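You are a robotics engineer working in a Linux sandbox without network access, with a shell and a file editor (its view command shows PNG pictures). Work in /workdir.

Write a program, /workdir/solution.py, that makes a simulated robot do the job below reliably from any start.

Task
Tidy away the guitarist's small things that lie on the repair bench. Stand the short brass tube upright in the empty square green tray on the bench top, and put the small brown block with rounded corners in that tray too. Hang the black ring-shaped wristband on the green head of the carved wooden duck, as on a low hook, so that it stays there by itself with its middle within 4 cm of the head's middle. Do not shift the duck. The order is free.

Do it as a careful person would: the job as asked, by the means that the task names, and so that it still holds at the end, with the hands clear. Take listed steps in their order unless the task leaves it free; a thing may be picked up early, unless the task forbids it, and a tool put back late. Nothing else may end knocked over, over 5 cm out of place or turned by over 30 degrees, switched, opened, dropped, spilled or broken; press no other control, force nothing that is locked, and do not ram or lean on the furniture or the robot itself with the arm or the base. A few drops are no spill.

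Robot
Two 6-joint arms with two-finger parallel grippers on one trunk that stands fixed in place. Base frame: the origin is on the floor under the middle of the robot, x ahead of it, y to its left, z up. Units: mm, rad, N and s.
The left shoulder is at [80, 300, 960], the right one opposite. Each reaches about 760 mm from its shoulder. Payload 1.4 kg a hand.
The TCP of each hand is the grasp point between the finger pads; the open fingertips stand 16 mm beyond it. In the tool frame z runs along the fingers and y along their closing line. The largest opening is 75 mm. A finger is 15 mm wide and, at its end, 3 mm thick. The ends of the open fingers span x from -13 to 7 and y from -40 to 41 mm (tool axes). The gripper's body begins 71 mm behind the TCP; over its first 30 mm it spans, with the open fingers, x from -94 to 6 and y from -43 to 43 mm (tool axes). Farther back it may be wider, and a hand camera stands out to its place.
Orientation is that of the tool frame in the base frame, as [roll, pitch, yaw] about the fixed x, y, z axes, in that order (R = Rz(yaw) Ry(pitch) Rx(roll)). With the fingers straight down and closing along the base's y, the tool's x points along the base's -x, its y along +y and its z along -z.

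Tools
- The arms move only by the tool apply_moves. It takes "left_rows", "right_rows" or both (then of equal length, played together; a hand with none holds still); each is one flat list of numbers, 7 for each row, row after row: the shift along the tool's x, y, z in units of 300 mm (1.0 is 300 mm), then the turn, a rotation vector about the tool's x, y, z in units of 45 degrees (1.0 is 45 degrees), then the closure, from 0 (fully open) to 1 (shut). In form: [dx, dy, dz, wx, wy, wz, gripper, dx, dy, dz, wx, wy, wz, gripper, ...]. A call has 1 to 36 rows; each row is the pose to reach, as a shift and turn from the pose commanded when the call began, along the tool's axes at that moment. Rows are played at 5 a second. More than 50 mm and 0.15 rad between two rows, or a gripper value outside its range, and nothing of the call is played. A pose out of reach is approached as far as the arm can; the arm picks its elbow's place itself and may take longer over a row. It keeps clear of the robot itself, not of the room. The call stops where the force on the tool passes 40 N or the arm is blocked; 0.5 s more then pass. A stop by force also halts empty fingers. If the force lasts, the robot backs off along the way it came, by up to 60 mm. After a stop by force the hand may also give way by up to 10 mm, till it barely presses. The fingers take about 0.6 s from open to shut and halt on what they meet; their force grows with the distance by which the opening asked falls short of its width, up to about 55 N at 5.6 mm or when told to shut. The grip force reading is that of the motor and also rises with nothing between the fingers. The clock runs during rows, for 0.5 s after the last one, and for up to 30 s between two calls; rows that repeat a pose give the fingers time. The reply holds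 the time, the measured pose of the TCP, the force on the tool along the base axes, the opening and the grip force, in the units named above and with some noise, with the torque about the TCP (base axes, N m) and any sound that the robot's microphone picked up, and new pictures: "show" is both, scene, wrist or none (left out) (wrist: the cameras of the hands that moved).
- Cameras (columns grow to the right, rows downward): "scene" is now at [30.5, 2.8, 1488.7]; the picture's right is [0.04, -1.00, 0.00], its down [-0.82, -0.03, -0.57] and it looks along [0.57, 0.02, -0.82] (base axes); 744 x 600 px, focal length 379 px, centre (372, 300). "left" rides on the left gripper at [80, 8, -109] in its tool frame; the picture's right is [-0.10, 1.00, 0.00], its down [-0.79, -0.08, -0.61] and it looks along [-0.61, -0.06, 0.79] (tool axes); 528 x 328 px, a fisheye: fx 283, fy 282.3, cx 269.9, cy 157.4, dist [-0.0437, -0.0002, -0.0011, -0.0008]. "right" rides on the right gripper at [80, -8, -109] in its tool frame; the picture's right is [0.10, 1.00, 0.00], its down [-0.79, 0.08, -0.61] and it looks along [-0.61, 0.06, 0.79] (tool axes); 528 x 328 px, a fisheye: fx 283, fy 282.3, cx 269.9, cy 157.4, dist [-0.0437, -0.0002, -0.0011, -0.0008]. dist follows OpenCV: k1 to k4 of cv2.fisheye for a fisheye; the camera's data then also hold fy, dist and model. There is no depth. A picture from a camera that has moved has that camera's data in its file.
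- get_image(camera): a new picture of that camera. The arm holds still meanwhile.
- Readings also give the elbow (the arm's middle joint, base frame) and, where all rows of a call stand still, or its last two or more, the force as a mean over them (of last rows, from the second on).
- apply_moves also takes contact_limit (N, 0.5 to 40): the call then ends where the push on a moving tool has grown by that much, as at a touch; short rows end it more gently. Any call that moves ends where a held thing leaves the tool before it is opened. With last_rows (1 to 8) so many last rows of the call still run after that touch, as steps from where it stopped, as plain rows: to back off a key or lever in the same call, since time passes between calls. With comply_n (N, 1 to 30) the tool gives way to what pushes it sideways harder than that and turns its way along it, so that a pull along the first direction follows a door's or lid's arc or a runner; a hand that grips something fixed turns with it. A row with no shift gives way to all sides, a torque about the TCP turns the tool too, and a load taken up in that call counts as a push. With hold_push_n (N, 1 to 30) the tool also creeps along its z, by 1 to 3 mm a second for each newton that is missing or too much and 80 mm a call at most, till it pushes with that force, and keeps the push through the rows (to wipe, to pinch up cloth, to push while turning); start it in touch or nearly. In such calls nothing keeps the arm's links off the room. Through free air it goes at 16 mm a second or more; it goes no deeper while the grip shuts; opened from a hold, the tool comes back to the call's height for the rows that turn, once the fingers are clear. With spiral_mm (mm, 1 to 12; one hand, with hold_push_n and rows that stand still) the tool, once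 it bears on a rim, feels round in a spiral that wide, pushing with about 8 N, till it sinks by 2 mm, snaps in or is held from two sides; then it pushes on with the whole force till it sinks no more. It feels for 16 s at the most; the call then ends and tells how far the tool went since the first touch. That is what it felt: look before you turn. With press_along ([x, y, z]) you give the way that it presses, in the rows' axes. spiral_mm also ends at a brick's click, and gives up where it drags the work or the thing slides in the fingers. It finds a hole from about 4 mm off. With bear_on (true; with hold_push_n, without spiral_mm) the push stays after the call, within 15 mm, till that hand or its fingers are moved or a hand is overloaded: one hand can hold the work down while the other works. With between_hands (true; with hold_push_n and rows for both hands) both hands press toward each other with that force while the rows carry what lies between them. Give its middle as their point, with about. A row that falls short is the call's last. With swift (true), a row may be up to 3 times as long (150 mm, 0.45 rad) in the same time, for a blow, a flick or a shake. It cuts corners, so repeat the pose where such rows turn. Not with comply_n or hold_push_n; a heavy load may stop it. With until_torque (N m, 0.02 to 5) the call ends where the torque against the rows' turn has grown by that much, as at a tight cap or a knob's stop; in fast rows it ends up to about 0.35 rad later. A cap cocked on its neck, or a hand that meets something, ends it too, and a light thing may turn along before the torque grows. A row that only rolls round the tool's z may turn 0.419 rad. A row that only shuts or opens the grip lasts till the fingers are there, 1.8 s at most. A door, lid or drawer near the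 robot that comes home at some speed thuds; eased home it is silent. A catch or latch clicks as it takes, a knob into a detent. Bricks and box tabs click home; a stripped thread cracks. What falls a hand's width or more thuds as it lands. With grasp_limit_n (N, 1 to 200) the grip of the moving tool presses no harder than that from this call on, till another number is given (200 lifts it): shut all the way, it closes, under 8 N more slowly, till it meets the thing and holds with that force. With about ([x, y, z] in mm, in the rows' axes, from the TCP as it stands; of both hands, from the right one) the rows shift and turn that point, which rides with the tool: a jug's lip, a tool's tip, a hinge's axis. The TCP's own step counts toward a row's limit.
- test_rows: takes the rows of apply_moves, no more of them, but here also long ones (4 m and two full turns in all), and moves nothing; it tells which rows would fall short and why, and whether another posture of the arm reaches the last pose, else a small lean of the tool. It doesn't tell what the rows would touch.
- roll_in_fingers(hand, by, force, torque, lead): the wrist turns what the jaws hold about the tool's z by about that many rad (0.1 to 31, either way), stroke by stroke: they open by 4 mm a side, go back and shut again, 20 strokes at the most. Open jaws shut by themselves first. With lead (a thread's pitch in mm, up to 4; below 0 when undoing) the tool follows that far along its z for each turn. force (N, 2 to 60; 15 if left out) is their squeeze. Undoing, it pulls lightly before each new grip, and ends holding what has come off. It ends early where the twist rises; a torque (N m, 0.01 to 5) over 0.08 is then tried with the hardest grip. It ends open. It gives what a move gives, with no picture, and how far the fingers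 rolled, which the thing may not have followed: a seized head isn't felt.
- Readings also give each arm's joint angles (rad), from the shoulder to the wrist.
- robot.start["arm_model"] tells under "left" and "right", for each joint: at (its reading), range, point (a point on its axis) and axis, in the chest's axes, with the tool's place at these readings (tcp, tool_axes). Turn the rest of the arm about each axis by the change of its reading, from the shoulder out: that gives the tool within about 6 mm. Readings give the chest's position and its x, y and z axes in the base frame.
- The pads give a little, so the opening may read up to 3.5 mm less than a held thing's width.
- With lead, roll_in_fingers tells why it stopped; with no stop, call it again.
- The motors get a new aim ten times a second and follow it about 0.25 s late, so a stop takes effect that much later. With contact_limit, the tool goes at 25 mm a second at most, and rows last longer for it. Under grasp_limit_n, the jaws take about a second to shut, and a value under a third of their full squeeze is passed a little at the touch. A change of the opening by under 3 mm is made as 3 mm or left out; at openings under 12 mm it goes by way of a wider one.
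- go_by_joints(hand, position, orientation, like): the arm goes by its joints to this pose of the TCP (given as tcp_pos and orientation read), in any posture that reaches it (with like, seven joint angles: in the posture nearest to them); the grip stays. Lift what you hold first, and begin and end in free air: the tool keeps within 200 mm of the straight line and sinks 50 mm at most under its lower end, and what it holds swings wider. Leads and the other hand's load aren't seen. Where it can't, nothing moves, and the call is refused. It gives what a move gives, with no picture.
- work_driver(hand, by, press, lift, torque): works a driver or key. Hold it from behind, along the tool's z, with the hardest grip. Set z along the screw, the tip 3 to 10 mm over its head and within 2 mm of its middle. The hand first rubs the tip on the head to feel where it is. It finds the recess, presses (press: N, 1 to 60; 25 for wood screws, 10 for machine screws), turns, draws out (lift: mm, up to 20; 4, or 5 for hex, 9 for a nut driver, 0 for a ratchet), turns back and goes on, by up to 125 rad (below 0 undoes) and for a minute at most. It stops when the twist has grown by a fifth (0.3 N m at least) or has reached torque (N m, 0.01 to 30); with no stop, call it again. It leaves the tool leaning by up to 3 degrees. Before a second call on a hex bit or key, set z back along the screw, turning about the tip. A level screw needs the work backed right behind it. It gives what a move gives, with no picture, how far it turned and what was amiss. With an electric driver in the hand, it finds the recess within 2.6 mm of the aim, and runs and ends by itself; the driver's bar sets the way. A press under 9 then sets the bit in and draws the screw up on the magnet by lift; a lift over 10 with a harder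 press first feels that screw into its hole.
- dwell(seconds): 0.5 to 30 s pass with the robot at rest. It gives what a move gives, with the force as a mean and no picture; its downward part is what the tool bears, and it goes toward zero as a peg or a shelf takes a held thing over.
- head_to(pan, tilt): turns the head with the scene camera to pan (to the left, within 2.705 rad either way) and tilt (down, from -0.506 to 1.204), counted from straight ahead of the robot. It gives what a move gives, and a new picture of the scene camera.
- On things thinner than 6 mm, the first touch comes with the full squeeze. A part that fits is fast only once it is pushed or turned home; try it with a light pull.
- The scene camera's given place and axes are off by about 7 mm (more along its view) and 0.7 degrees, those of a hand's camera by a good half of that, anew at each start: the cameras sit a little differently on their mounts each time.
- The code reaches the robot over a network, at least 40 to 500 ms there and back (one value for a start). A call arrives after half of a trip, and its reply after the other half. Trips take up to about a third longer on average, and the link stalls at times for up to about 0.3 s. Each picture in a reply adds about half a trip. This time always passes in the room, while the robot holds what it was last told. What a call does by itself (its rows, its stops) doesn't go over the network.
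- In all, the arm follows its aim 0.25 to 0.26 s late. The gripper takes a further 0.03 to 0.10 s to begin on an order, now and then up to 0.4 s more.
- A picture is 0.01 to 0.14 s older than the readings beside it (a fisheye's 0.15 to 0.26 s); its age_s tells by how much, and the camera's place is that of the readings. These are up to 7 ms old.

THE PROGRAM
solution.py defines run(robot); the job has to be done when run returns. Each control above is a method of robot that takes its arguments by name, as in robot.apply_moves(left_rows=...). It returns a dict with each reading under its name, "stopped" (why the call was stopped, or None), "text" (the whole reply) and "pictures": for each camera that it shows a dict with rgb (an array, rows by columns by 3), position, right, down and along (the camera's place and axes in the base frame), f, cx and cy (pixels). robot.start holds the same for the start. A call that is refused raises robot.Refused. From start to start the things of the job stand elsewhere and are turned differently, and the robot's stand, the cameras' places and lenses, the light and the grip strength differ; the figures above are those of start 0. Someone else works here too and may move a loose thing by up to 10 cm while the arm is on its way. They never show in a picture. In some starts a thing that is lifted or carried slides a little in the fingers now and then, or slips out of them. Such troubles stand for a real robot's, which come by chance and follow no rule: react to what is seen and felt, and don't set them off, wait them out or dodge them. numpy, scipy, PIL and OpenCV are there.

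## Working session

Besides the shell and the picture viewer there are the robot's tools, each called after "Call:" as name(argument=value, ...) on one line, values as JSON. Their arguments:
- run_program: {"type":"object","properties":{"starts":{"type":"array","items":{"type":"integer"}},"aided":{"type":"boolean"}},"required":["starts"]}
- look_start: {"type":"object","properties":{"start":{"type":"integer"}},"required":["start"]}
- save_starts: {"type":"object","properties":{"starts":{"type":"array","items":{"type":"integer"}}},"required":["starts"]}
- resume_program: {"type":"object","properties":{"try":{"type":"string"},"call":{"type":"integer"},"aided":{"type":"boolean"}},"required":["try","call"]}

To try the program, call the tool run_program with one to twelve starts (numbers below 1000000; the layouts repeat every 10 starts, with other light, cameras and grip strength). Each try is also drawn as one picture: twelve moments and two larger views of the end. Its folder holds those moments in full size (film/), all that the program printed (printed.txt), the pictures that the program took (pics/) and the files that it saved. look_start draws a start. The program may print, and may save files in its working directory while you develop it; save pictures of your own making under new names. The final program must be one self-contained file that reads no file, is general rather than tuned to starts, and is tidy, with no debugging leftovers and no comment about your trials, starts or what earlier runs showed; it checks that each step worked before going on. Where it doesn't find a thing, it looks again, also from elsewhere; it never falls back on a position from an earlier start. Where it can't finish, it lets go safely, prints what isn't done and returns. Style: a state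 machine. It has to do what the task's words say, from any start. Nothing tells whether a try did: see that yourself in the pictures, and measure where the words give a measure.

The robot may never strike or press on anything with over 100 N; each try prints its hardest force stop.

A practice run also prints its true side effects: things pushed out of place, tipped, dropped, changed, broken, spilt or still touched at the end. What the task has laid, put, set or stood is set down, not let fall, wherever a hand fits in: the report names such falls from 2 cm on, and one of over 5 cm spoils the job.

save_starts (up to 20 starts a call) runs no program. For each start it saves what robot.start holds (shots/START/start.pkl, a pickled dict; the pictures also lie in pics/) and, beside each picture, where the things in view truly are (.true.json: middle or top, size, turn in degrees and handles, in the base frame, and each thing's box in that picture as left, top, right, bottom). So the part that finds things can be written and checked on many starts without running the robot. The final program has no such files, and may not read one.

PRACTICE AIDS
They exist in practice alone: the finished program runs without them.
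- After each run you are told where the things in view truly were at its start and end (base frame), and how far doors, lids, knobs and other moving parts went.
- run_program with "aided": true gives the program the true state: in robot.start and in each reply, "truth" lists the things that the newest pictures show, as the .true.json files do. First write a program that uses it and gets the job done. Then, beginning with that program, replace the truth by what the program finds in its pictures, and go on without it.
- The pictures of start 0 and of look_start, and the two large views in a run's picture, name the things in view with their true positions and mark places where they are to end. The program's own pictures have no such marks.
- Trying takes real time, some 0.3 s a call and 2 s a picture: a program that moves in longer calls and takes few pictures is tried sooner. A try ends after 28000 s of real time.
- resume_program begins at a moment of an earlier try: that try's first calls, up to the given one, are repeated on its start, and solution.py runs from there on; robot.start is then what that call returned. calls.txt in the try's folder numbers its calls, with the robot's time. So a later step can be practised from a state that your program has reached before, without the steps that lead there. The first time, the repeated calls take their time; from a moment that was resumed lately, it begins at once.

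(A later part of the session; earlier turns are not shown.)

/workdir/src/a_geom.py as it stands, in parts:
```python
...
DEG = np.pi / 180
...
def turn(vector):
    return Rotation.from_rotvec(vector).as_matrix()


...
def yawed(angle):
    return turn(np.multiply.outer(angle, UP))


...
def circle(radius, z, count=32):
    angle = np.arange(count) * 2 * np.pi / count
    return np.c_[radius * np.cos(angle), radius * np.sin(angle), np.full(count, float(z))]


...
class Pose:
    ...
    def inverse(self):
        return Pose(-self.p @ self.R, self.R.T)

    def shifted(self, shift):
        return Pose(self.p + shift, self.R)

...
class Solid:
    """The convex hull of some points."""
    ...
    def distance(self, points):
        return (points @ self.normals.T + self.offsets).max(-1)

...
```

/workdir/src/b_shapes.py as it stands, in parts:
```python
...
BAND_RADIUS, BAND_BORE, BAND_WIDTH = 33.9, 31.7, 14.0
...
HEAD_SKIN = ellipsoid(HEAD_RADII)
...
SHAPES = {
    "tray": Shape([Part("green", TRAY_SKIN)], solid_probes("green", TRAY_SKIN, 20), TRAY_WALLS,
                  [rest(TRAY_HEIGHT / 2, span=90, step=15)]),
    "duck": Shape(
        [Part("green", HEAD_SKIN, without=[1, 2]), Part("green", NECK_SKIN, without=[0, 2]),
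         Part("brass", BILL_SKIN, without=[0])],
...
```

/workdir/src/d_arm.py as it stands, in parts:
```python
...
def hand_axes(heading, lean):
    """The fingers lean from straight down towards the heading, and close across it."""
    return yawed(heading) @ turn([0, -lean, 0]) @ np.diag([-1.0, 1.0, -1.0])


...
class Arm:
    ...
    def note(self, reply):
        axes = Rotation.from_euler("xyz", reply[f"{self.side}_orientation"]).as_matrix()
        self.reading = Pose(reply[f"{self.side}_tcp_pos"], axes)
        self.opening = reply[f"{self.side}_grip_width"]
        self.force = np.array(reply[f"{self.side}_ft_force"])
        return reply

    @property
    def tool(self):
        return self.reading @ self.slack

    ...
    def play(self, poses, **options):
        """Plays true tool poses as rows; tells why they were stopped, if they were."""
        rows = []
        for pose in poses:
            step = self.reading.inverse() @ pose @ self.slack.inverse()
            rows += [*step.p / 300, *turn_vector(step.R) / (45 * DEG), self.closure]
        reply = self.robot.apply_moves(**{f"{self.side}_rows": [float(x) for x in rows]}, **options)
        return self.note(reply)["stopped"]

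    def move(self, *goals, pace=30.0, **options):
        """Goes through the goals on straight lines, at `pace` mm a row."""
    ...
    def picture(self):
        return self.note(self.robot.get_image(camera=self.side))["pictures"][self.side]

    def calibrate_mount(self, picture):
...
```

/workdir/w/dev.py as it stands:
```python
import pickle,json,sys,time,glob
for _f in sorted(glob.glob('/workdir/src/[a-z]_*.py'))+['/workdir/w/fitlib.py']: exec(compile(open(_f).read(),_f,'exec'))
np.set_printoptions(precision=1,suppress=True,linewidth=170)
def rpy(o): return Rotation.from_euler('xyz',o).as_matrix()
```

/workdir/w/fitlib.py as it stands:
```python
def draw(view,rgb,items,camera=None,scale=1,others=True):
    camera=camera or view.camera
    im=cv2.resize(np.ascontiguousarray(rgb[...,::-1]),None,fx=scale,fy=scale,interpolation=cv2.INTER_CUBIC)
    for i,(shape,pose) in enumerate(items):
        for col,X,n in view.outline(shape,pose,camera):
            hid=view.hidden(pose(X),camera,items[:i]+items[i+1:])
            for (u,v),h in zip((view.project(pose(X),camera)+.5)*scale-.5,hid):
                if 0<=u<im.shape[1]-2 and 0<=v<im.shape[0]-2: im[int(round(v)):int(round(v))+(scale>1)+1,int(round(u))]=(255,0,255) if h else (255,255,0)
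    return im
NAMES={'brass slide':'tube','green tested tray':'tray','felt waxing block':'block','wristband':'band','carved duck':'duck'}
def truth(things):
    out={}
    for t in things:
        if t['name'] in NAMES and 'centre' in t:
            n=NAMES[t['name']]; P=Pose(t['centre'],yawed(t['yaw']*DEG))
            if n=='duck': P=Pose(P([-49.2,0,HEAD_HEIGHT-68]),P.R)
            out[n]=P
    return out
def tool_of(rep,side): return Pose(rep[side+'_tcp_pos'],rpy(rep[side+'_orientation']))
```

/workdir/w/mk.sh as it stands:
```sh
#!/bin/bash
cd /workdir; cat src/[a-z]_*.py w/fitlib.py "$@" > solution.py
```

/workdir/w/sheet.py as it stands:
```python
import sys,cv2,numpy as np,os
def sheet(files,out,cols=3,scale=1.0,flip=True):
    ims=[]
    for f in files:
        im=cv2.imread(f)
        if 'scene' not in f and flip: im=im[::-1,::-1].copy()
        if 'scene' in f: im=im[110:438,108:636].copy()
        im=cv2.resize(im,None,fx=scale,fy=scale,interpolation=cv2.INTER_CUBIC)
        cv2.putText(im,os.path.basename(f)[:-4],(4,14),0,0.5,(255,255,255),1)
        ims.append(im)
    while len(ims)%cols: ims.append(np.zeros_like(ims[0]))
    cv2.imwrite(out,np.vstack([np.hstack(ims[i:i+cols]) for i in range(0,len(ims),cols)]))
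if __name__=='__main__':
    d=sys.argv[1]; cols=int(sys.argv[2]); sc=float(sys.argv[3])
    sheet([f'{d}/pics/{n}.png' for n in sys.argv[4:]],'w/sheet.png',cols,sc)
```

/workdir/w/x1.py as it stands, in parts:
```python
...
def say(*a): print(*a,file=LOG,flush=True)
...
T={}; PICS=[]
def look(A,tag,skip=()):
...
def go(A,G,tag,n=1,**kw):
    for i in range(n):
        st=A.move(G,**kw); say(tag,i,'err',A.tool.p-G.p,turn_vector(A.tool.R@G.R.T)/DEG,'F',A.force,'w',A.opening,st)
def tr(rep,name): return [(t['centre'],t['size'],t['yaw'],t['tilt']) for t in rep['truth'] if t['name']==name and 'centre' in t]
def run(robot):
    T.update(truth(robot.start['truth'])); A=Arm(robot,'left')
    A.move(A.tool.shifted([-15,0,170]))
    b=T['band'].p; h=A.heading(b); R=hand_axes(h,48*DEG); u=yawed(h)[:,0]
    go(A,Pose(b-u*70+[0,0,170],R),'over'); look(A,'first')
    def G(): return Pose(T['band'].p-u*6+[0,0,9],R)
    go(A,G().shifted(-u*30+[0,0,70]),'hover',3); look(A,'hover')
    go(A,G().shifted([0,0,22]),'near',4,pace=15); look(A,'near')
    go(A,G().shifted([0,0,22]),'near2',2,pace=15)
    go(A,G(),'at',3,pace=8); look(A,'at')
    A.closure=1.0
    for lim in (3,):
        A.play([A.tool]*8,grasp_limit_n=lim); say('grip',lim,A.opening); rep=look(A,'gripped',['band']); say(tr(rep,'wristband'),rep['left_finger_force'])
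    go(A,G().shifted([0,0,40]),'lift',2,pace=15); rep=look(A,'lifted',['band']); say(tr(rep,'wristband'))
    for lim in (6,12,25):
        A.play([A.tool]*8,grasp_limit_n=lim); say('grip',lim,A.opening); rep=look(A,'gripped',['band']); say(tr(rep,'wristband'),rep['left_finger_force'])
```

Call:
run_program(starts=[10], aided=true)

```text
start 10: the program crashed; ended at 6 s after 3 calls; force stops 0; side effects: none; picture: runs/005_start10/film.png
truly, at the start (base frame, mm): brass slide middle [654.0, -57.0, 880.0], turned -162.0 degrees; green tested tray top [620.0, -270.0, 853.0], turned 0.0 degrees; felt waxing block middle [452.0, -204.0, 865.0], turned 136.0 degrees; wristband middle [580.0, -40.0, 857.0], turned 0.0 degrees; carved duck middle [563.0, 150.0, 918.0], turned 0.0 degrees; green tested tray middle [620.0, -270.0, 875.0], turned 0.0 degrees; red instrument lead plug middle [710.0, 298.0, 857.0], turned 0.0 degrees; guitar lead far plug middle [555.0, 578.0, 857.0], turned -1.0 degrees; rechargeable battery middle [734.0, -236.0, 859.0], turned 99.0 degrees; fuzz pedal foot button middle [748.0, -350.0, 897.0], slid to -0.0 (shut 0.0, open 3.0); red instrument lead far plug middle [750.0, 288.0, 857.0], turned 0.0 degrees; rechargeable battery middle [734.0, -188.0, 859.0], turned 94.0 degrees; nine volt battery middle [734.0, -140.0, 859.0], turned 89.0 degrees; red instrument lead middle [730.0, 124.0, 854.0]; blue instrument lead plug middle [785.0, 298.0, 857.0], turned 0.0 degrees; fuzz pedal middle [790.0, -350.0, 870.0], turned -90.0 degrees
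truly, at the end (base frame, mm): brass slide middle [654.0, -57.0, 880.0], turned -162.0 degrees; green tested tray top [620.0, -270.0, 853.0], turned 0.0 degrees; felt waxing block middle [452.0, -204.0, 865.0], turned 136.0 degrees; wristband middle [580.0, -40.0, 857.0], turned 0.0 degrees; carved duck middle [563.0, 150.0, 918.0], turned 0.0 degrees; green tested tray middle [620.0, -270.0, 875.0], turned 0.0 degrees; nine volt battery middle [734.0, -93.0, 859.0], turned 84.0 degrees; red instrument lead middle [730.0, 124.0, 854.0]; nine volt battery middle [734.0, -140.0, 859.0], turned 89.0 degrees; rechargeable battery middle [734.0, -188.0, 859.0], turned 94.0 degrees; rechargeable battery middle [734.0, -236.0, 859.0], turned 99.0 degrees; fuzz pedal foot button middle [748.0, -350.0, 897.0], slid to -0.0 (shut 0.0, open 3.0); blue instrument lead middle [804.0, 124.0, 854.0]; fuzz pedal middle [790.0, -350.0, 870.0], turned -90.0 degrees; fuzz pedal fuzz knob middle [802.0, -324.0, 899.0], turned to 135.0 degrees (shut 0.0, open 270.0); red instrument lead far plug middle [750.0, 288.0, 857.0], turned 0.0 degrees
truly, parts that move: fuzz pedal foot button slides from 0 (shut) to 3 (open) mm: -0 at the start, -0 to -0 on the way, -0 at the end; fuzz pedal fuzz knob turns from 0 (shut) to 270 (open) degrees: 135 at the start, 135 to 135 on the way, 135 at the end
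Traceback (most recent call last):
  File "solution.py", line 556, in run
    go(A,Pose(b-u*70+[0,0,170],R),'over'); look(A,'first')
                                           ~~~~^^^^^^^^^^^
  File "solution.py", line 537, in look
    rep=A.robot.get_image(camera=A.side); A.note(rep); pic=rep['pictures'][A.side]; T.update(truth(rep['truth']))
                                          ~~~~~~^^^^^
  File "solution.py", line 459, in note
    axes = Rotation.from_euler("xyz", reply[f"{self.side}_orientation"]).as_matrix()
                                      ~~~~~^^^^^^^^^^^^^^^^^^^^^^^^^^^^
KeyError: 'left_orientation'
```

```bash
cd /workdir; python3 - <<'E'
s=open('src/d_arm.py').read()
s=s.replace('''        return self.note(reply)["stopped"]
''','''        self.note(reply)
        return reply["stopped"]
''')
s=s.replace('''        return reply

    @property''','''        self.reply = reply

    @property''')
s=s.replace('''        return self.note(self.robot.get_image(camera=self.side))["pictures"][self.side]
''','''        self.play([self.tool], show="wrist")
        return self.reply["pictures"][self.side]
''')
open('src/d_arm.py','w').write(s)
s=open('w/x1.py').read()
s=s.replace("rep=A.robot.get_image(camera=A.side); A.note(rep); pic=rep['pictures'][A.side];","pic=A.picture(); rep=A.reply;")
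open('w/x1.py','w').write(s)
E
w/mk.sh w/x1.py
```

```text
(no output)
```

Call:
run_program(starts=[10], aided=true)

```text
start 10: the program crashed; ended at 6 s after 3 calls; force stops 0; side effects: none; picture: runs/006_start10/film.png
truly, at the start (base frame, mm): brass slide middle [654.0, -57.0, 880.0], turned -162.0 degrees; green tested tray top [620.0, -270.0, 853.0], turned 0.0 degrees; felt waxing block middle [452.0, -204.0, 865.0], turned 136.0 degrees; wristband middle [580.0, -40.0, 857.0], turned 0.0 degrees; carved duck middle [563.0, 150.0, 918.0], turned 0.0 degrees; green tested tray middle [620.0, -270.0, 875.0], turned 0.0 degrees; red instrument lead plug middle [710.0, 298.0, 857.0], turned 0.0 degrees; guitar lead far plug middle [555.0, 578.0, 857.0], turned -1.0 degrees; rechargeable battery middle [734.0, -236.0, 859.0], turned 99.0 degrees; fuzz pedal foot button middle [748.0, -350.0, 897.0], slid to -0.0 (shut 0.0, open 3.0); red instrument lead far plug middle [750.0, 288.0, 857.0], turned 0.0 degrees; rechargeable battery middle [734.0, -188.0, 859.0], turned 94.0 degrees; nine volt battery middle [734.0, -140.0, 859.0], turned 89.0 degrees; red instrument lead middle [730.0, 124.0, 854.0]; blue instrument lead plug middle [785.0, 298.0, 857.0], turned 0.0 degrees; fuzz pedal middle [790.0, -350.0, 870.0], turned -90.0 degrees
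truly, at the end (base frame, mm): brass slide middle [654.0, -57.0, 880.0], turned -162.0 degrees; green tested tray top [620.0, -270.0, 853.0], turned 0.0 degrees; felt waxing block middle [452.0, -204.0, 865.0], turned 136.0 degrees; wristband middle [580.0, -40.0, 857.0], turned 0.0 degrees; carved duck middle [553.0, 82.0, 918.0], turned 4.0 degrees; green tested tray middle [620.0, -270.0, 875.0], turned 0.0 degrees; nine volt battery middle [734.0, -93.0, 859.0], turned 84.0 degrees; red instrument lead middle [730.0, 124.0, 854.0]; nine volt battery middle [734.0, -140.0, 859.0], turned 89.0 degrees; rechargeable battery middle [734.0, -188.0, 859.0], turned 94.0 degrees; rechargeable battery middle [734.0, -236.0, 859.0], turned 99.0 degrees; fuzz pedal foot button middle [748.0, -350.0, 897.0], slid to -0.0 (shut 0.0, open 3.0); blue instrument lead middle [804.0, 124.0, 854.0]; fuzz pedal middle [790.0, -350.0, 870.0], turned -90.0 degrees; red instrument lead plug middle [710.0, 298.0, 857.0], turned 0.0 degrees; fuzz pedal fuzz knob middle [802.0, -324.0, 899.0], turned to 135.0 degrees (shut 0.0, open 270.0)
truly, parts that move: fuzz pedal foot button slides from 0 (shut) to 3 (open) mm: -0 at the start, -0 to -0 on the way, -0 at the end; fuzz pedal fuzz knob turns from 0 (shut) to 270 (open) degrees: 135 at the start, 135 to 135 on the way, 135 at the end
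Traceback (most recent call last):
  File "solution.py", line 558, in run
    go(A,Pose(b-u*70+[0,0,170],R),'over'); look(A,'first')
                                           ~~~~^^^^^^^^^^^
  File "solution.py", line 548, in look
    PICS.append((tag,A.side,rep,A.tool,A.mount,dict(T))); pickle.dump(PICS,open('pics.pkl','wb'))
                                                          ~~~~~~~~~~~^^^^^^^^^^^^^^^^^^^^^^^^^^^^
_pickle.PicklingError: Can't pickle <class '<run_path>.Pose'>: import of module '<run_path>' failed
```

```bash
cd /workdir; d=$(ls -d runs/* | tail -1); cat $d/log.txt; ls $d/pics | grep png
```

```text
over 0 err [-1.6  3.4  9.4] [-0.2 -0.7  0.5] F [-1.9  1.3  0.2] w 75.1 None
look first [ 517.7    4.  1033.8] d [-2.1  2.4 -2.5] [-0.3  1.8  1.6] tube:0.78 block:0.77 tray:0.84
000_left.png
000_right.png
000_scene.png
004_left.png
```

View /workdir/runs/006_start10/film.png

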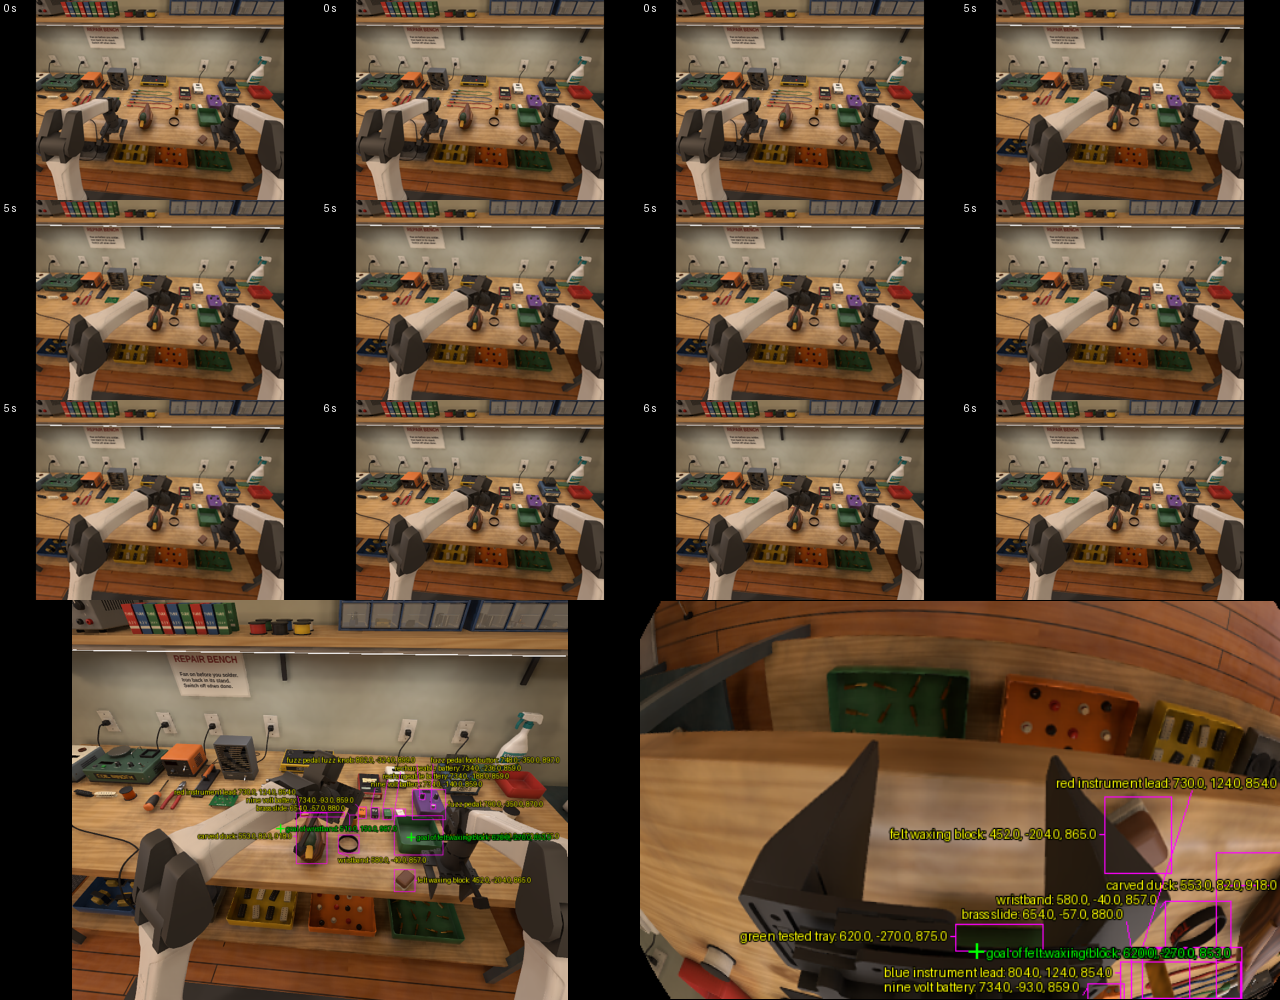

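```bash
cd /workdir; cat runs/006_start10/calls.txt | cut -c1-200; ls runs/006_start10 runs/006_start10/film
```

```text
1 1.7 s apply_moves
2 5.0 s apply_moves
3 6.0 s apply_moves
runs/006_start10:
calls.txt
film
film.png
log.txt
pics
pics.pkl
printed.txt
solution.py

runs/006_start10/film:
00_0s.png
01_0s.png
02_0s.png
03_5s.png
04_5s.png
05_5s.png
06_5s.png
07_5s.png
08_5s.png
09_6s.png
10_6s.png
11_6s.png
```

```bash
cd /workdir
python3 - <<'E'
s=open('w/x1.py').read()
s=s.replace("PICS.append((tag,A.side,rep,A.tool,A.mount,dict(T)))","PICS.append((tag,A.side,rep,vars(A.tool),vars(A.mount),{n:vars(p) for n,p in T.items()}))")
s=s.replace("go(A,Pose(b-u*70+[0,0,170],R),'over')","go(A,Pose(b-u*110+[0,0,170],hand_axes(h,30*DEG)),'over')")
open('w/x1.py','w').write(s)
E
w/mk.sh w/x1.py
```

```text
(no output)
```

Call:
run_program(starts=[12], aided=true)

```text
start 12: the program ran to its end; ended at 52 s after 29 calls; force stops 0; side effects: wristband is still touched; picture: runs/007_start12/film.png
truly, at the start (base frame, mm): brass slide middle [654.0, -26.0, 880.0], turned -165.0 degrees; green tested tray top [620.0, -220.0, 853.0], turned 0.0 degrees; felt waxing block middle [444.0, -71.0, 865.0], turned 57.0 degrees; wristband middle [580.0, 10.0, 857.0], turned 0.0 degrees; carved duck middle [563.0, 200.0, 918.0], turned 0.0 degrees; green tested tray middle [620.0, -220.0, 875.0], turned 0.0 degrees; red instrument lead plug middle [710.0, 348.0, 857.0], turned 0.0 degrees; fuzz pedal foot button middle [748.0, -300.0, 897.0], slid to -0.0 (shut 0.0, open 3.0); red instrument lead far plug middle [750.0, 338.0, 857.0], turned 0.0 degrees; rechargeable battery middle [734.0, -186.0, 859.0], turned 99.0 degrees; red instrument lead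 middle [730.0, 174.0, 854.0]; guitar lead far plug middle [555.0, 628.0, 857.0], turned -1.0 degrees; rechargeable battery middle [734.0, -138.0, 859.0], turned 94.0 degrees; blue instrument lead plug middle [785.0, 348.0, 857.0], turned 0.0 degrees; fuzz pedal middle [790.0, -300.0, 870.0], turned -90.0 degrees; nine volt battery middle [734.0, -90.0, 859.0], turned 89.0 degrees
truly, at the end (base frame, mm): brass slide middle [654.0, -26.0, 880.0], turned -165.0 degrees; green tested tray top [620.0, -220.0, 853.0], turned 0.0 degrees; felt waxing block middle [444.0, -71.0, 865.0], turned 57.0 degrees; wristband middle [581.0, 9.0, 898.0], turned 7.0 degrees; carved duck middle [563.0, 200.0, 918.0], turned 0.0 degrees; nine volt battery middle [734.0, -43.0, 859.0], turned 84.0 degrees; nine volt battery middle [734.0, -90.0, 859.0], turned 89.0 degrees; rechargeable battery middle [734.0, -138.0, 859.0], turned 94.0 degrees; red instrument lead middle [730.0, 174.0, 854.0]; green tested tray middle [620.0, -220.0, 875.0], turned 0.0 degrees; rechargeable battery middle [734.0, -186.0, 859.0], turned 99.0 degrees; blue instrument lead middle [804.0, 174.0, 854.0]; battery tester middle [890.0, -80.0, 867.0], turned -90.0 degrees; green microphone lead middle [885.0, 168.0, 854.0]; fuzz pedal foot button middle [748.0, -300.0, 897.0], slid to -0.0 (shut 0.0, open 3.0); fuzz pedal fuzz knob middle [802.0, -274.0, 899.0], turned to 135.0 degrees (shut 0.0, open 270.0)
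truly, parts that move: fuzz pedal foot button slides from 0 (shut) to 3 (open) mm: -0 at the start, -0 to -0 on the way, -0 at the end; fuzz pedal fuzz knob turns from 0 (shut) to 270 (open) degrees: 135 at the start, 135 to 135 on the way, 135 at the end
```

```bash
cd /workdir; d=$(ls -d runs/* | tail -1); cat $d/log.txt; ls $d/pics | grep png
```

```text
over 0 err [-4.5  2.9  5.6] [-0.2  0.2  0.4] F [-4.9  3.1 -3.7] w 75.0 None
look first [ 477.7   71.7 1028.7] d [-1.7  5.2 -3.9] [1.7 2.2 1.6] tube:0.74 block:0.82 band:0.91 duck:0.58 tray:0.92
hover 0 err [ 6.7 -0.2 11.4] [-0.2 -1.3  0.3] F [-0.6  0.8  1.2] w 75.0 None
hover 1 err [-1.4  0.7 -3.7] [ 0.2  0.2 -0.4] F [0.7 0.1 1.8] w 75.0 None
hover 2 err [-1.7  0.3 -3.9] [ 0.1  0.4 -0.1] F [-3.1  2.8  0. ] w 75.0 None
look hover [547.2  28.4 928.1] d [ 0.4  0.6 -4. ] [ 0.1  0.3 -0.1] tube:0.72 block:0.61 band:0.87 tray:0.86
near 0 err [-3.2 -0.2 -3.1] [ 0.3  0.8 -0.4] F [-5.3  2.7 -1. ] w 75.0 None
near 1 err [ 0.8 -1.  -0.1] [-0.1 -0.2  0.1] F [-1.8  1.1  1. ] w 75.0 None
near 2 err [ 1.1 -0.9  0.1] [-0.1 -0.2  0.1] F [-1.  1.  1.] w 75.0 None
near 3 err [ 1.  -0.8 -0.1] [-0.1 -0.3  0.1] F [ 2.9 -0.8  0.4] w 75.0 None
look near [575.5  12.  886.5] d [-0.2 -0.2 -1.1] [-0.  -0.1 -0. ] tube:0.68 block:0.51 band:0.86 tray:0.75
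near2 0 err [-0.6  0.6 -3.2] [0.  0.2 0.1] F [-0.4  1.4 -0.9] w 75.0 None
near2 1 err [-0.9  0.2 -2.4] [0.1 0.1 0.1] F [ 0.2  0.4 -0.7] w 75.0 None
at 0 err [ 2.6 -1.5 13.4] [-0.5 -0.8 -0.1] F [-0.1 -0.2  2.3] w 75.0 None
at 1 err [-0.1  0.1 -0.5] [-0.1 -0.2  0. ] F [-0.5 -0.3  1.8] w 75.0 None
at 2 err [-0.3 -0.1 -0.7] [-0.1 -0.2 -0. ] F [-1.5 -0.1  2.7] w 75.0 None
look at [574.3  12.4 865.8] d [-0.2 -0.5  0.4] [-0.1  0.  -0.1] tube:0.66 block:0.60 band:0.76 tray:0.71
grip 3 35.4
look gripped [575.7  11.6 865.7] d [ 0.3 -0.6 -0.5] [-0.1  0.1 -0.2] tube:0.50 block:0.60 tray:0.75
[([580.0, 9.0, 857.0], [68.0, 65.0, 14.0], 2.0, 0)] 3.0
lift 0 err [ -5.    2.4 -22.8] [ 1.2  2.1 -0.2] F [ 0.4  0.4 -2.6] w 35.4 None
lift 1 err [ 0.9 -0.4  1.1] [ 0.   0.2 -0. ] F [-0.3  0.2 -2.8] w 35.4 None
look lifted [576.1  12.3 906.5] d [ 0.4  0.9 -1. ] [ 0.2 -0.1 -0.1] tube:0.43 block:0.61 tray:0.83
[([580.0, 9.0, 898.0], [68.0, 65.0, 14.0], 3.0, 1)]
grip 6 32.6
look gripped [576.2  12.2 907. ] d [-0.  -0.3 -0.2] [ 0.1 -0.  -0. ] tube:0.42 block:0.59 tray:0.82
[([581.0, 9.0, 897.0], [68.0, 65.0, 14.0], 3.0, 1)] 7.3
grip 12 30.4
look gripped [576.4  12.  907.7] d [-0.2  0.1 -0. ] [-0.  0.  0.] tube:0.49 block:0.60 tray:0.83
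[([582.0, 9.0, 897.0], [68.0, 65.0, 14.0], 7.0, 1)] 10.5
grip 25 29.4
look gripped [576.1  12.  907.9] d [ 0.1  0.2 -0. ] [-0.1  0.  -0.1] tube:0.48 block:0.57 tray:0.82
[([581.0, 9.0, 898.0], [68.0, 65.0, 14.0], 7.0, 1)] 21.6
000_left.png
000_right.png
000_scene.png
003_left.png
009_left.png
015_left.png
022_left.png
026_left.png
029_left.png
032_left.png
035_left.png
037_left.png
```

```bash
cd /workdir; python3 w/sheet.py runs/007_start12 3 1 015_left 022_left 026_left 029_left 032_left 037_left
```

```text
(no output)
```

View /workdir/w/sheet.png

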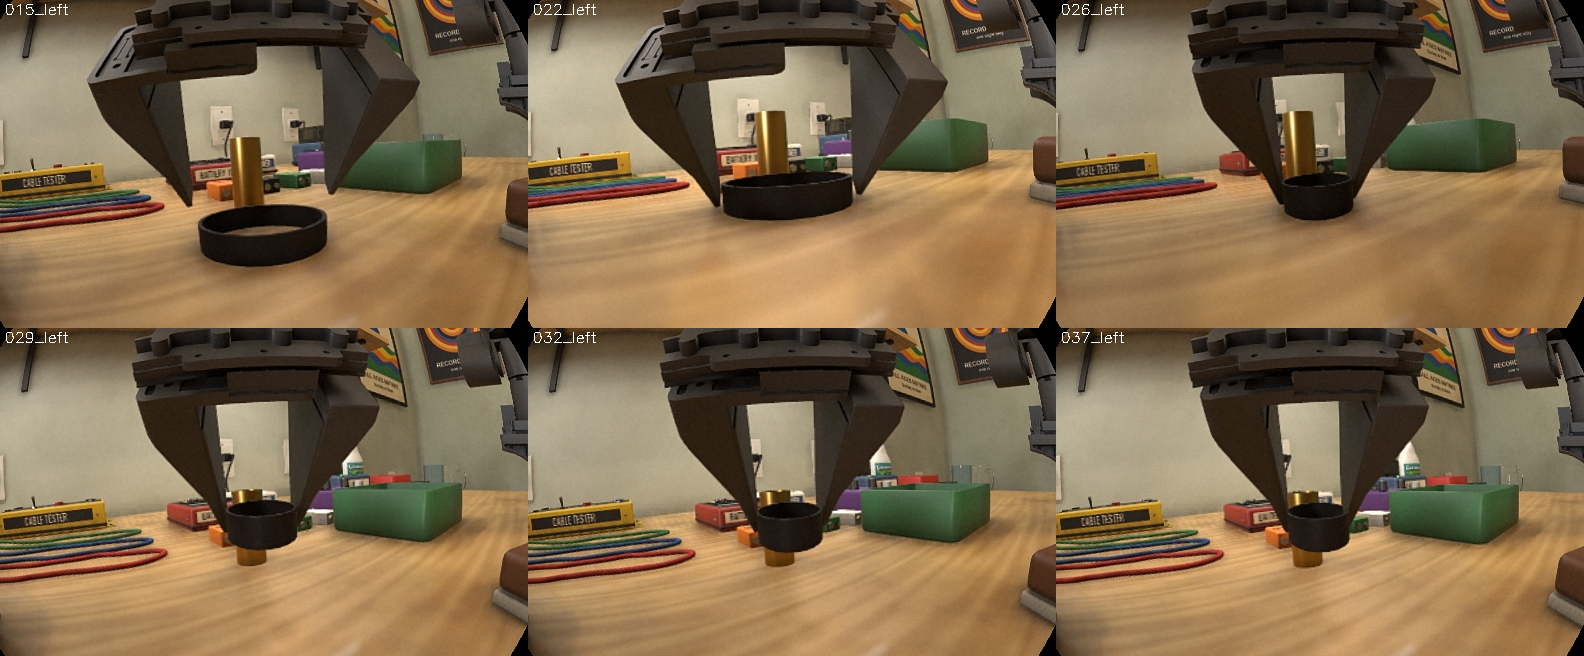

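```bash
cd /workdir
cat > w/h1.py <<'E'
exec(open('w/dev.py').read())
S=SHAPES['duck'].solids+[Solid(HEAD_SKIN)]
ring=np.concatenate([circle(BAND_BORE,z,48) for z in (-7,0,7)])*[1,.85,1]
xs=np.arange(-6,26,2); zs=np.arange(36,-26,-4)
for tilt in (15,25,35):
    print('tilt',tilt); print('    ',*[f'{x:4d}' for x in xs])
    for z in zs:
        print(f'{z:4d}',*[f'{min(s.distance(Pose([x,0,z],turn([0,tilt*DEG,0]))(ring)).min() for s in S):4.0f}' for x in xs])
E
python3 w/h1.py
```

```text
tilt 15
       -6   -4   -2    0    2    4    6    8   10   12   14   16   18   20   22   24
  36    6    7    8   10   11   13   14   15   16   17   19   18   18   17   17   16
  32    3    4    6    7    8    9   11   12   14   15   15   14   14   13   13   12
  28    0    1    3    4    6    8    9   11   13   12   11   11   10    9    9    8
  24   -3   -1    1    3    4    6    8    9   10    9    7    7    6    6    5    4
  20   -5   -3   -1    1    3    5    7    7    6    5    4    3    2    2    1    1
  16   -6   -4   -2    0    2    4    6    4    3    2    1   -0   -1   -2   -3   -3
  12   -5   -3   -1    1    3    4    3    1    0   -1   -3   -4   -5   -6   -6   -7
   8   -4   -2   -0    2    3    2    1   -1   -3   -4   -5   -7   -8   -9  -10  -11
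   4   -3   -1    1    3    3    1   -1   -3   -5   -6   -8  -10  -11  -12  -14  -15
   0   -2   -0    2    3    2   -0   -2   -4   -6   -8  -10  -12  -13  -15  -16  -17
  -4   -1    1    0   -0   -1   -1   -3   -5   -7   -9  -10  -12  -13  -15  -16  -17
  -8   -2   -3   -3   -3   -3   -2   -4   -6   -8  -10  -12  -14  -15  -16  -17  -18
 -12   -0   -1   -1   -2   -2   -3   -5   -7   -9  -11  -12  -14  -15  -16  -17  -18
 -16   -3   -2   -2   -1   -2   -4   -6   -7   -9  -11  -13  -15  -16  -17  -18  -18
 -20   -2   -3   -3   -3   -1   -3   -5   -6   -8  -10  -11  -13  -14  -15  -15  -16
 -24   -1   -1   -0    0    0   -1   -3   -4   -6   -7   -8   -9  -10  -11  -12  -12
tilt 25
       -6   -4   -2    0    2    4    6    8   10   12   14   16   18   20   22   24
  36    0    2    3    4    6    7    8   10   11   13   15   17   18   20   21   22
  32   -3   -1    0    2    3    5    7    8   10   12   14   15   17   18   18   18
  28   -5   -4   -2   -0    1    3    5    6    8   10   12   14   15   15   14   14
  24   -8   -6   -4   -2   -0    2    4    6    8    9   11   12   11   11   10   10
  20   -9   -7   -5   -3   -1    1    3    5    6    8    9    8    8    7    6    6
  16   -8   -6   -4   -2   -0    2    4    6    7    6    5    4    4    3    3    2
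  12   -6   -4   -2   -1    1    3    4    5    4    3    2    1   -0   -1   -1   -2
   8   -4   -3   -1    1    3    5    4    2    1   -1   -2   -3   -4   -4   -5   -6
   4   -3   -1    1    3    4    3    1   -1   -2   -3   -5   -6   -7   -8   -9   -9
   0   -1    1    2    4    2    1   -1   -3   -5   -6   -8   -9  -10  -12  -13  -13
  -4    1    3    4    3    1   -1   -3   -4   -6   -8  -10  -12  -13  -15  -16  -17
  -8    2    1    1    1   -1   -3   -4   -6   -8  -10  -11  -12  -14  -16  -17  -18
 -12   -1   -2   -2   -3   -3   -4   -6   -7   -9  -11  -13  -15  -16  -17  -18  -18
 -16   -2   -1   -1   -2   -4   -6   -8  -10  -11  -13  -14  -15  -16  -17  -17  -18
 -20   -3   -3   -3   -3   -5   -7   -9  -11  -12  -14  -16  -17  -18  -18  -19  -19
 -24   -2   -3   -2   -2   -4   -6   -8   -9  -11  -12  -14  -15  -16  -16  -17  -17
tilt 35
       -6   -4   -2    0    2    4    6    8   10   12   14   16   18   20   22   24
  36   -5   -4   -3   -1    0    2    3    5    7    8   10   12   14   15   17   19
  32   -8   -7   -5   -4   -2   -0    1    3    5    7    8   10   12   14   16   18
  28  -11   -9   -7   -6   -4   -2   -0    2    4    6    8    9   11   13   15   16
  24  -12  -10   -8   -7   -5   -3   -1    1    3    5    6    8   10   12   13   15
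  20  -11   -9   -8   -6   -4   -2   -0    2    4    6    8    9   11   12   11   11
  16   -8   -7   -6   -4   -2   -0    1    3    5    6    8    9    8    8    7    7
  12   -6   -5   -3   -1    0    1    3    5    7    6    6    5    5    4    3    3
   8   -4   -3   -1    1    2    4    6    5    4    3    2    1    1    0   -0   -1
   4   -2   -0    2    3    4    5    3    2    1   -0   -1   -2   -3   -4   -4   -5
   0   -2   -0    2    4    3    2    0   -1   -2   -4   -5   -6   -7   -7   -8   -9
  -4   -2   -0    2    3    2   -0   -2   -4   -5   -7   -8   -9  -10  -11  -12  -12
  -8   -2   -0    2    1   -1   -3   -4   -6   -7   -9  -11  -12  -14  -15  -16  -16
 -12   -2   -0    0   -1   -3   -5   -6   -8  -10  -11  -12  -14  -15  -17  -17  -18
 -16   -2   -1   -2   -4   -6   -7   -8  -10  -12  -14  -15  -16  -17  -18  -18  -18
 -20   -3   -2   -4   -6   -8   -9  -11  -13  -14  -15  -16  -17  -17  -18  -18  -19
 -24   -4   -4   -5   -7   -8  -10  -12  -14  -16  -17  -18  -18  -19  -19  -19  -19
```

```bash
cd /workdir; python3 - <<'E'
s=open('w/x1.py').read()
s=s[:s.index("    A.closure=1.0")]
s=s.replace("'hover',3)","'hover',1)").replace("'near',4,pace=15)","'near',3,pace=6)").replace("    go(A,G().shifted([0,0,22]),'near2',2,pace=15)\n","").replace("'at',3,pace=8","'at',3,pace=5")
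s+='''    A.closure=1-57/75
    A.play([A.tool]*4); say('grip',A.opening); rep=look(A,'gripped',['band']); say(tr(rep,'wristband'),rep['left_finger_force'])
    grip=A.tool.inverse()@Pose(T['band'].p,yawed(h))
    go(A,G().shifted([0,0,60]),'lift',1,pace=15); rep=look(A,'lifted',['band']); say(tr(rep,'wristband'))
    go(A,G().shifted([0,0,190]-u*50),'lift',1,pace=25)
    def H(z): return T['duck']@Pose([.5+.55*min(z,40),0,z],turn([0,25*DEG,0]))@grip.inverse()
    go(A,H(75),'over'); rep=look(A,'over',['band']); say(tr(rep,'wristband'),(A.tool@grip).p)
    for z in (40,20,6,-6):
        go(A,H(z),f'z{z}',3,pace=5); rep=look(A,f'z{z}',['band']); say(tr(rep,'wristband'),(A.tool@grip).p)
    A.closure=0; A.play([A.tool]*4); rep=look(A,'open',['band']); say(tr(rep,'wristband'))
    go(A,A.tool.shifted([-30,0,80]),'away',pace=15); rep=look(A,'away',['band']); say(tr(rep,'wristband'),tr(rep,'carved duck'))
    go(A,Pose([300,400,1060],hand_axes(.3,.3)),'park'); robot.dwell(seconds=5); rep=robot.head_to(pan=0.1,tilt=0.9); say(tr(rep,'wristband'),tr(rep,'carved duck'))
    PICS.append(('scene','scene',rep,None,None,{n:vars(p) for n,p in T.items()})); pickle.dump(PICS,open('pics.pkl','wb'))
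'''
open('w/x2.py','w').write(s)
E
w/mk.sh w/x2.py
```

```text
(no output)
```

Call:
run_program(starts=[12], aided=true)

```text
start 12: the program ran to its end; ended at 81 s after 43 calls; force stops 0; side effects: none; picture: runs/008_start12/film.png
truly, at the start (base frame, mm): brass slide middle [654.0, -26.0, 880.0], turned -165.0 degrees; green tested tray top [620.0, -220.0, 853.0], turned 0.0 degrees; felt waxing block middle [444.0, -71.0, 865.0], turned 57.0 degrees; wristband middle [580.0, 10.0, 857.0], turned 0.0 degrees; carved duck middle [563.0, 200.0, 918.0], turned 0.0 degrees; green tested tray middle [620.0, -220.0, 875.0], turned 0.0 degrees; red instrument lead plug middle [710.0, 348.0, 857.0], turned 0.0 degrees; fuzz pedal foot button middle [748.0, -300.0, 897.0], slid to -0.0 (shut 0.0, open 3.0); red instrument lead far plug middle [750.0, 338.0, 857.0], turned 0.0 degrees; rechargeable battery middle [734.0, -186.0, 859.0], turned 99.0 degrees; red instrument lead middle [730.0, 174.0, 854.0]; guitar lead far plug middle [555.0, 628.0, 857.0], turned -1.0 degrees; rechargeable battery middle [734.0, -138.0, 859.0], turned 94.0 degrees; blue instrument lead plug middle [785.0, 348.0, 857.0], turned 0.0 degrees; fuzz pedal middle [790.0, -300.0, 870.0], turned -90.0 degrees; nine volt battery middle [734.0, -90.0, 859.0], turned 89.0 degrees
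truly, at the end (base frame, mm): brass slide middle [654.0, -26.0, 880.0], turned -165.0 degrees; green tested tray top [620.0, -220.0, 853.0], turned 0.0 degrees; felt waxing block middle [444.0, -71.0, 865.0], turned 57.0 degrees; wristband middle [579.0, 18.0, 857.0], turned 7.0 degrees; carved duck middle [563.0, 200.0, 918.0], turned 0.0 degrees; green tested tray middle [620.0, -220.0, 875.0], turned 0.0 degrees; fuzz pedal foot button middle [748.0, -300.0, 897.0], slid to -0.0 (shut 0.0, open 3.0); rechargeable battery middle [734.0, -186.0, 859.0], turned 99.0 degrees; rechargeable battery middle [734.0, -138.0, 859.0], turned 94.0 degrees; fuzz pedal middle [790.0, -300.0, 870.0], turned -90.0 degrees; nine volt battery middle [734.0, -90.0, 859.0], turned 89.0 degrees; fuzz pedal fuzz knob middle [802.0, -274.0, 899.0], turned to 135.0 degrees (shut 0.0, open 270.0); fuzz pedal level knob middle [802.0, -326.0, 899.0], turned to 135.0 degrees (shut 0.0, open 270.0); guitar lead far plug middle [555.0, 628.0, 857.0], turned -1.0 degrees; nine volt battery middle [734.0, -43.0, 859.0], turned 84.0 degrees
truly, parts that move: fuzz pedal foot button slides from 0 (shut) to 3 (open) mm: -0 at the start, -0 to -0 on the way, -0 at the end; fuzz pedal fuzz knob turns from 0 (shut) to 270 (open) degrees: 135 at the start, 135 to 135 on the way, 135 at the end; fuzz pedal level knob turns from 0 (shut) to 270 (open) degrees: 135 at the start, 135 to 135 on the way, 135 at the end
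```

```bash
cd /workdir; d=$(ls -d runs/* | tail -1); tail -n +10 $d/log.txt | cut -c1-130; python3 w/sheet.py $d 3 1 $(ls $d/pics | grep png | tail -9 | sed 's/.png//')
```

```text
at 1 err [-0.1 -0.2  0.2] [-0.1 -0.2 -0.1] F [0.4 0.9 1.7] w 75.0 None
at 2 err [-0.4 -0.1 -0.2] [-0.1 -0.1  0.1] F [-2.6  1.9  1.6] w 75.0 None
look at [574.5  13.  865.8] d [0.1 0.2 0. ] [-0.1  0.   0. ] tube:0.67 block:0.59 band:0.76 tray:0.71
grip 57.2
look gripped [575.1  12.4 865.8] d [ 0.2 -0.1 -0.2] [-0.1  0.1 -0.2] tube:0.51 block:0.58 tray:0.71
[([580.0, 9.0, 857.0], [68.0, 65.0, 14.0], 1.0, 0)] 0.9
lift 0 err [ -2.6   2.  -20.5] [ 0.8  1.9 -0.2] F [ 0.  -0.6 -1.8] w 57.0 None
look lifted [572.4  13.2 904.9] d [ 0.2 -0.6 -0.8] [ 0.2 -0.2 -0.2] tube:0.75 block:0.59 tray:0.83
[([579.0, 18.0, 857.0], [68.0, 65.0, 14.0], 7.0, 0)]
lift 0 err [-1.2 -4.1  0.8] [ 0.  -0.  -0.1] F [-0.2 -0.4 -2. ] w 57.0 None
over 0 err [  5.1 -21.5   6.6] [-1.6 -5.1 -4.4] F [ 0.  -0.3 -0.5] w 57.0 None
look over [ 538.6  175.3 1058.5] d [-1.1 -3.8  0.9] [ 0.  -0.4  0.1] tube:0.72 duck:0.84 tray:0.90
[([579.0, 18.0, 857.0], [68.0, 65.0, 14.0], 7.0, 0)] [ 541.3  174.3 1048.3]
z40 0 err [-8.4  1.3 -1.1] [0.7 1.6 0.2] F [-3.4  0.  -1.7] w 57.0 None
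z40 1 err [-0.2  1.2  3.3] [-0.  -0.2  0.2] F [-10.8   1.5  -5.2] w 57.0 None
z40 2 err [ 0.4  1.2 -3.9] [0.1 0.5 0.1] F [ 5.2 -1.3  2.3] w 57.0 None
look z40 [ 538.8  200.8 1016.4] d [ 3.8 -1.   4.5] [ 0.2 -0.   0.1] tube:0.78 block:0.73 duck:0.70 tray:0.90
[([579.0, 18.0, 857.0], [68.0, 65.0, 14.0], 7.0, 0)] [ 540.4  200.3 1005.9]
z20 0 err [ 0.6  0.4 -0.9] [ 0.1  0.4 -0. ] F [ 6.1 -1.8  2.2] w 57.0 None
z20 1 err [ 0.4  0.2 -0.4] [-0.1 -0.2 -0.1] F [ 7.3 -1.2  1.8] w 57.0 None
z20 2 err [ 0.3  0.2 -0.5] [-0.1 -0.2 -0.1] F [ 5.7 -0.6  1.5] w 57.0 None
look z20 [525.1 202.6 996.4] d [1.1 1.9 1.1] [0.1 0.1 0.2] tube:0.78 block:0.65 duck:0.59 tray:0.90
[([579.0, 18.0, 857.0], [68.0, 65.0, 14.0], 7.0, 0)] [526.8 202.1 985.9]
z6 0 err [ 0.2  0.8 -0.4] [-0.1 -0.1 -0.1] F [ 5.4 -0.6  2.8] w 57.0 None
z6 1 err [-0.7 -0.1  1.7] [-0.2  0.   0.4] F [-1.   1.  -0.9] w 57.0 None
z6 2 err [-0.7 -0.   1.7] [-0.1  0.   0.1] F [-1.8  0.5 -1.7] w 57.0 None
look z6 [515.3 201.7 984.6] d [0.1 1.2 1. ] [0.1 0.  0.1] tube:0.75 block:0.71 duck:0.48 tray:0.89
[([579.0, 18.0, 857.0], [68.0, 65.0, 14.0], 7.0, 0)] [517.  201.1 974.1]
z-6 0 err [ 1.8 -0.2 -1.8] [ 0.1  0.3 -0.1] F [ 5.3 -1.3  1.7] w 57.0 None
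z-6 1 err [ 0.5  0.1 -0.9] [ 0.1  0.2 -0.1] F [ 5.  -0.4  1.4] w 57.0 None
z-6 2 err [-1.2 -0.2  0.3] [ 0.1  0.  -0.1] F [4.7 0.1 2.7] w 57.0 None
look z-6 [508.2 200.2 969.2] d [ 0.2 -0.2 -0.9] [-0.1 -0.   0. ] tube:0.74 block:0.67 duck:0.39 tray:0.88
[([579.0, 18.0, 857.0], [68.0, 65.0, 14.0], 7.0, 0)] [509.9 199.6 958.7]
look open [508.7 200.  968.5] d [ 0.4 -0.1 -0.7] [-0.   0.1  0. ] tube:0.75 block:0.65 duck:0.43 tray:0.88
[([579.0, 18.0, 857.0], [68.0, 65.0, 14.0], 7.0, 0)]
away 0 err [-0.2  0.8 -4.4] [-0.3  0.  -0. ] F [ 0.9  1.2 -0.6] w 75.0 None
look away [ 478.4  201.2 1045.2] d [-0.1  0.5  1. ] [ 0.1 -0.1 -0.1] tube:0.70 block:0.80 duck:0.61 tray:0.91
[([579.0, 18.0, 857.0], [68.0, 65.0, 14.0], 7.0, 0)] [([563.0, 200.0, 918.0], [223.0, 90.0, 136.0], 0.0, 0)]
park 0 err [-1.3 -2.   7.5] [ 0.7 -0.8  0.3] F [5.  0.4 3.4] w 75.0 None
[([579.0, 18.0, 857.0], [68.0, 65.0, 14.0], 7.0, 0)] [([563.0, 200.0, 918.0], [223.0, 90.0, 136.0], 0.0, 0)]
```

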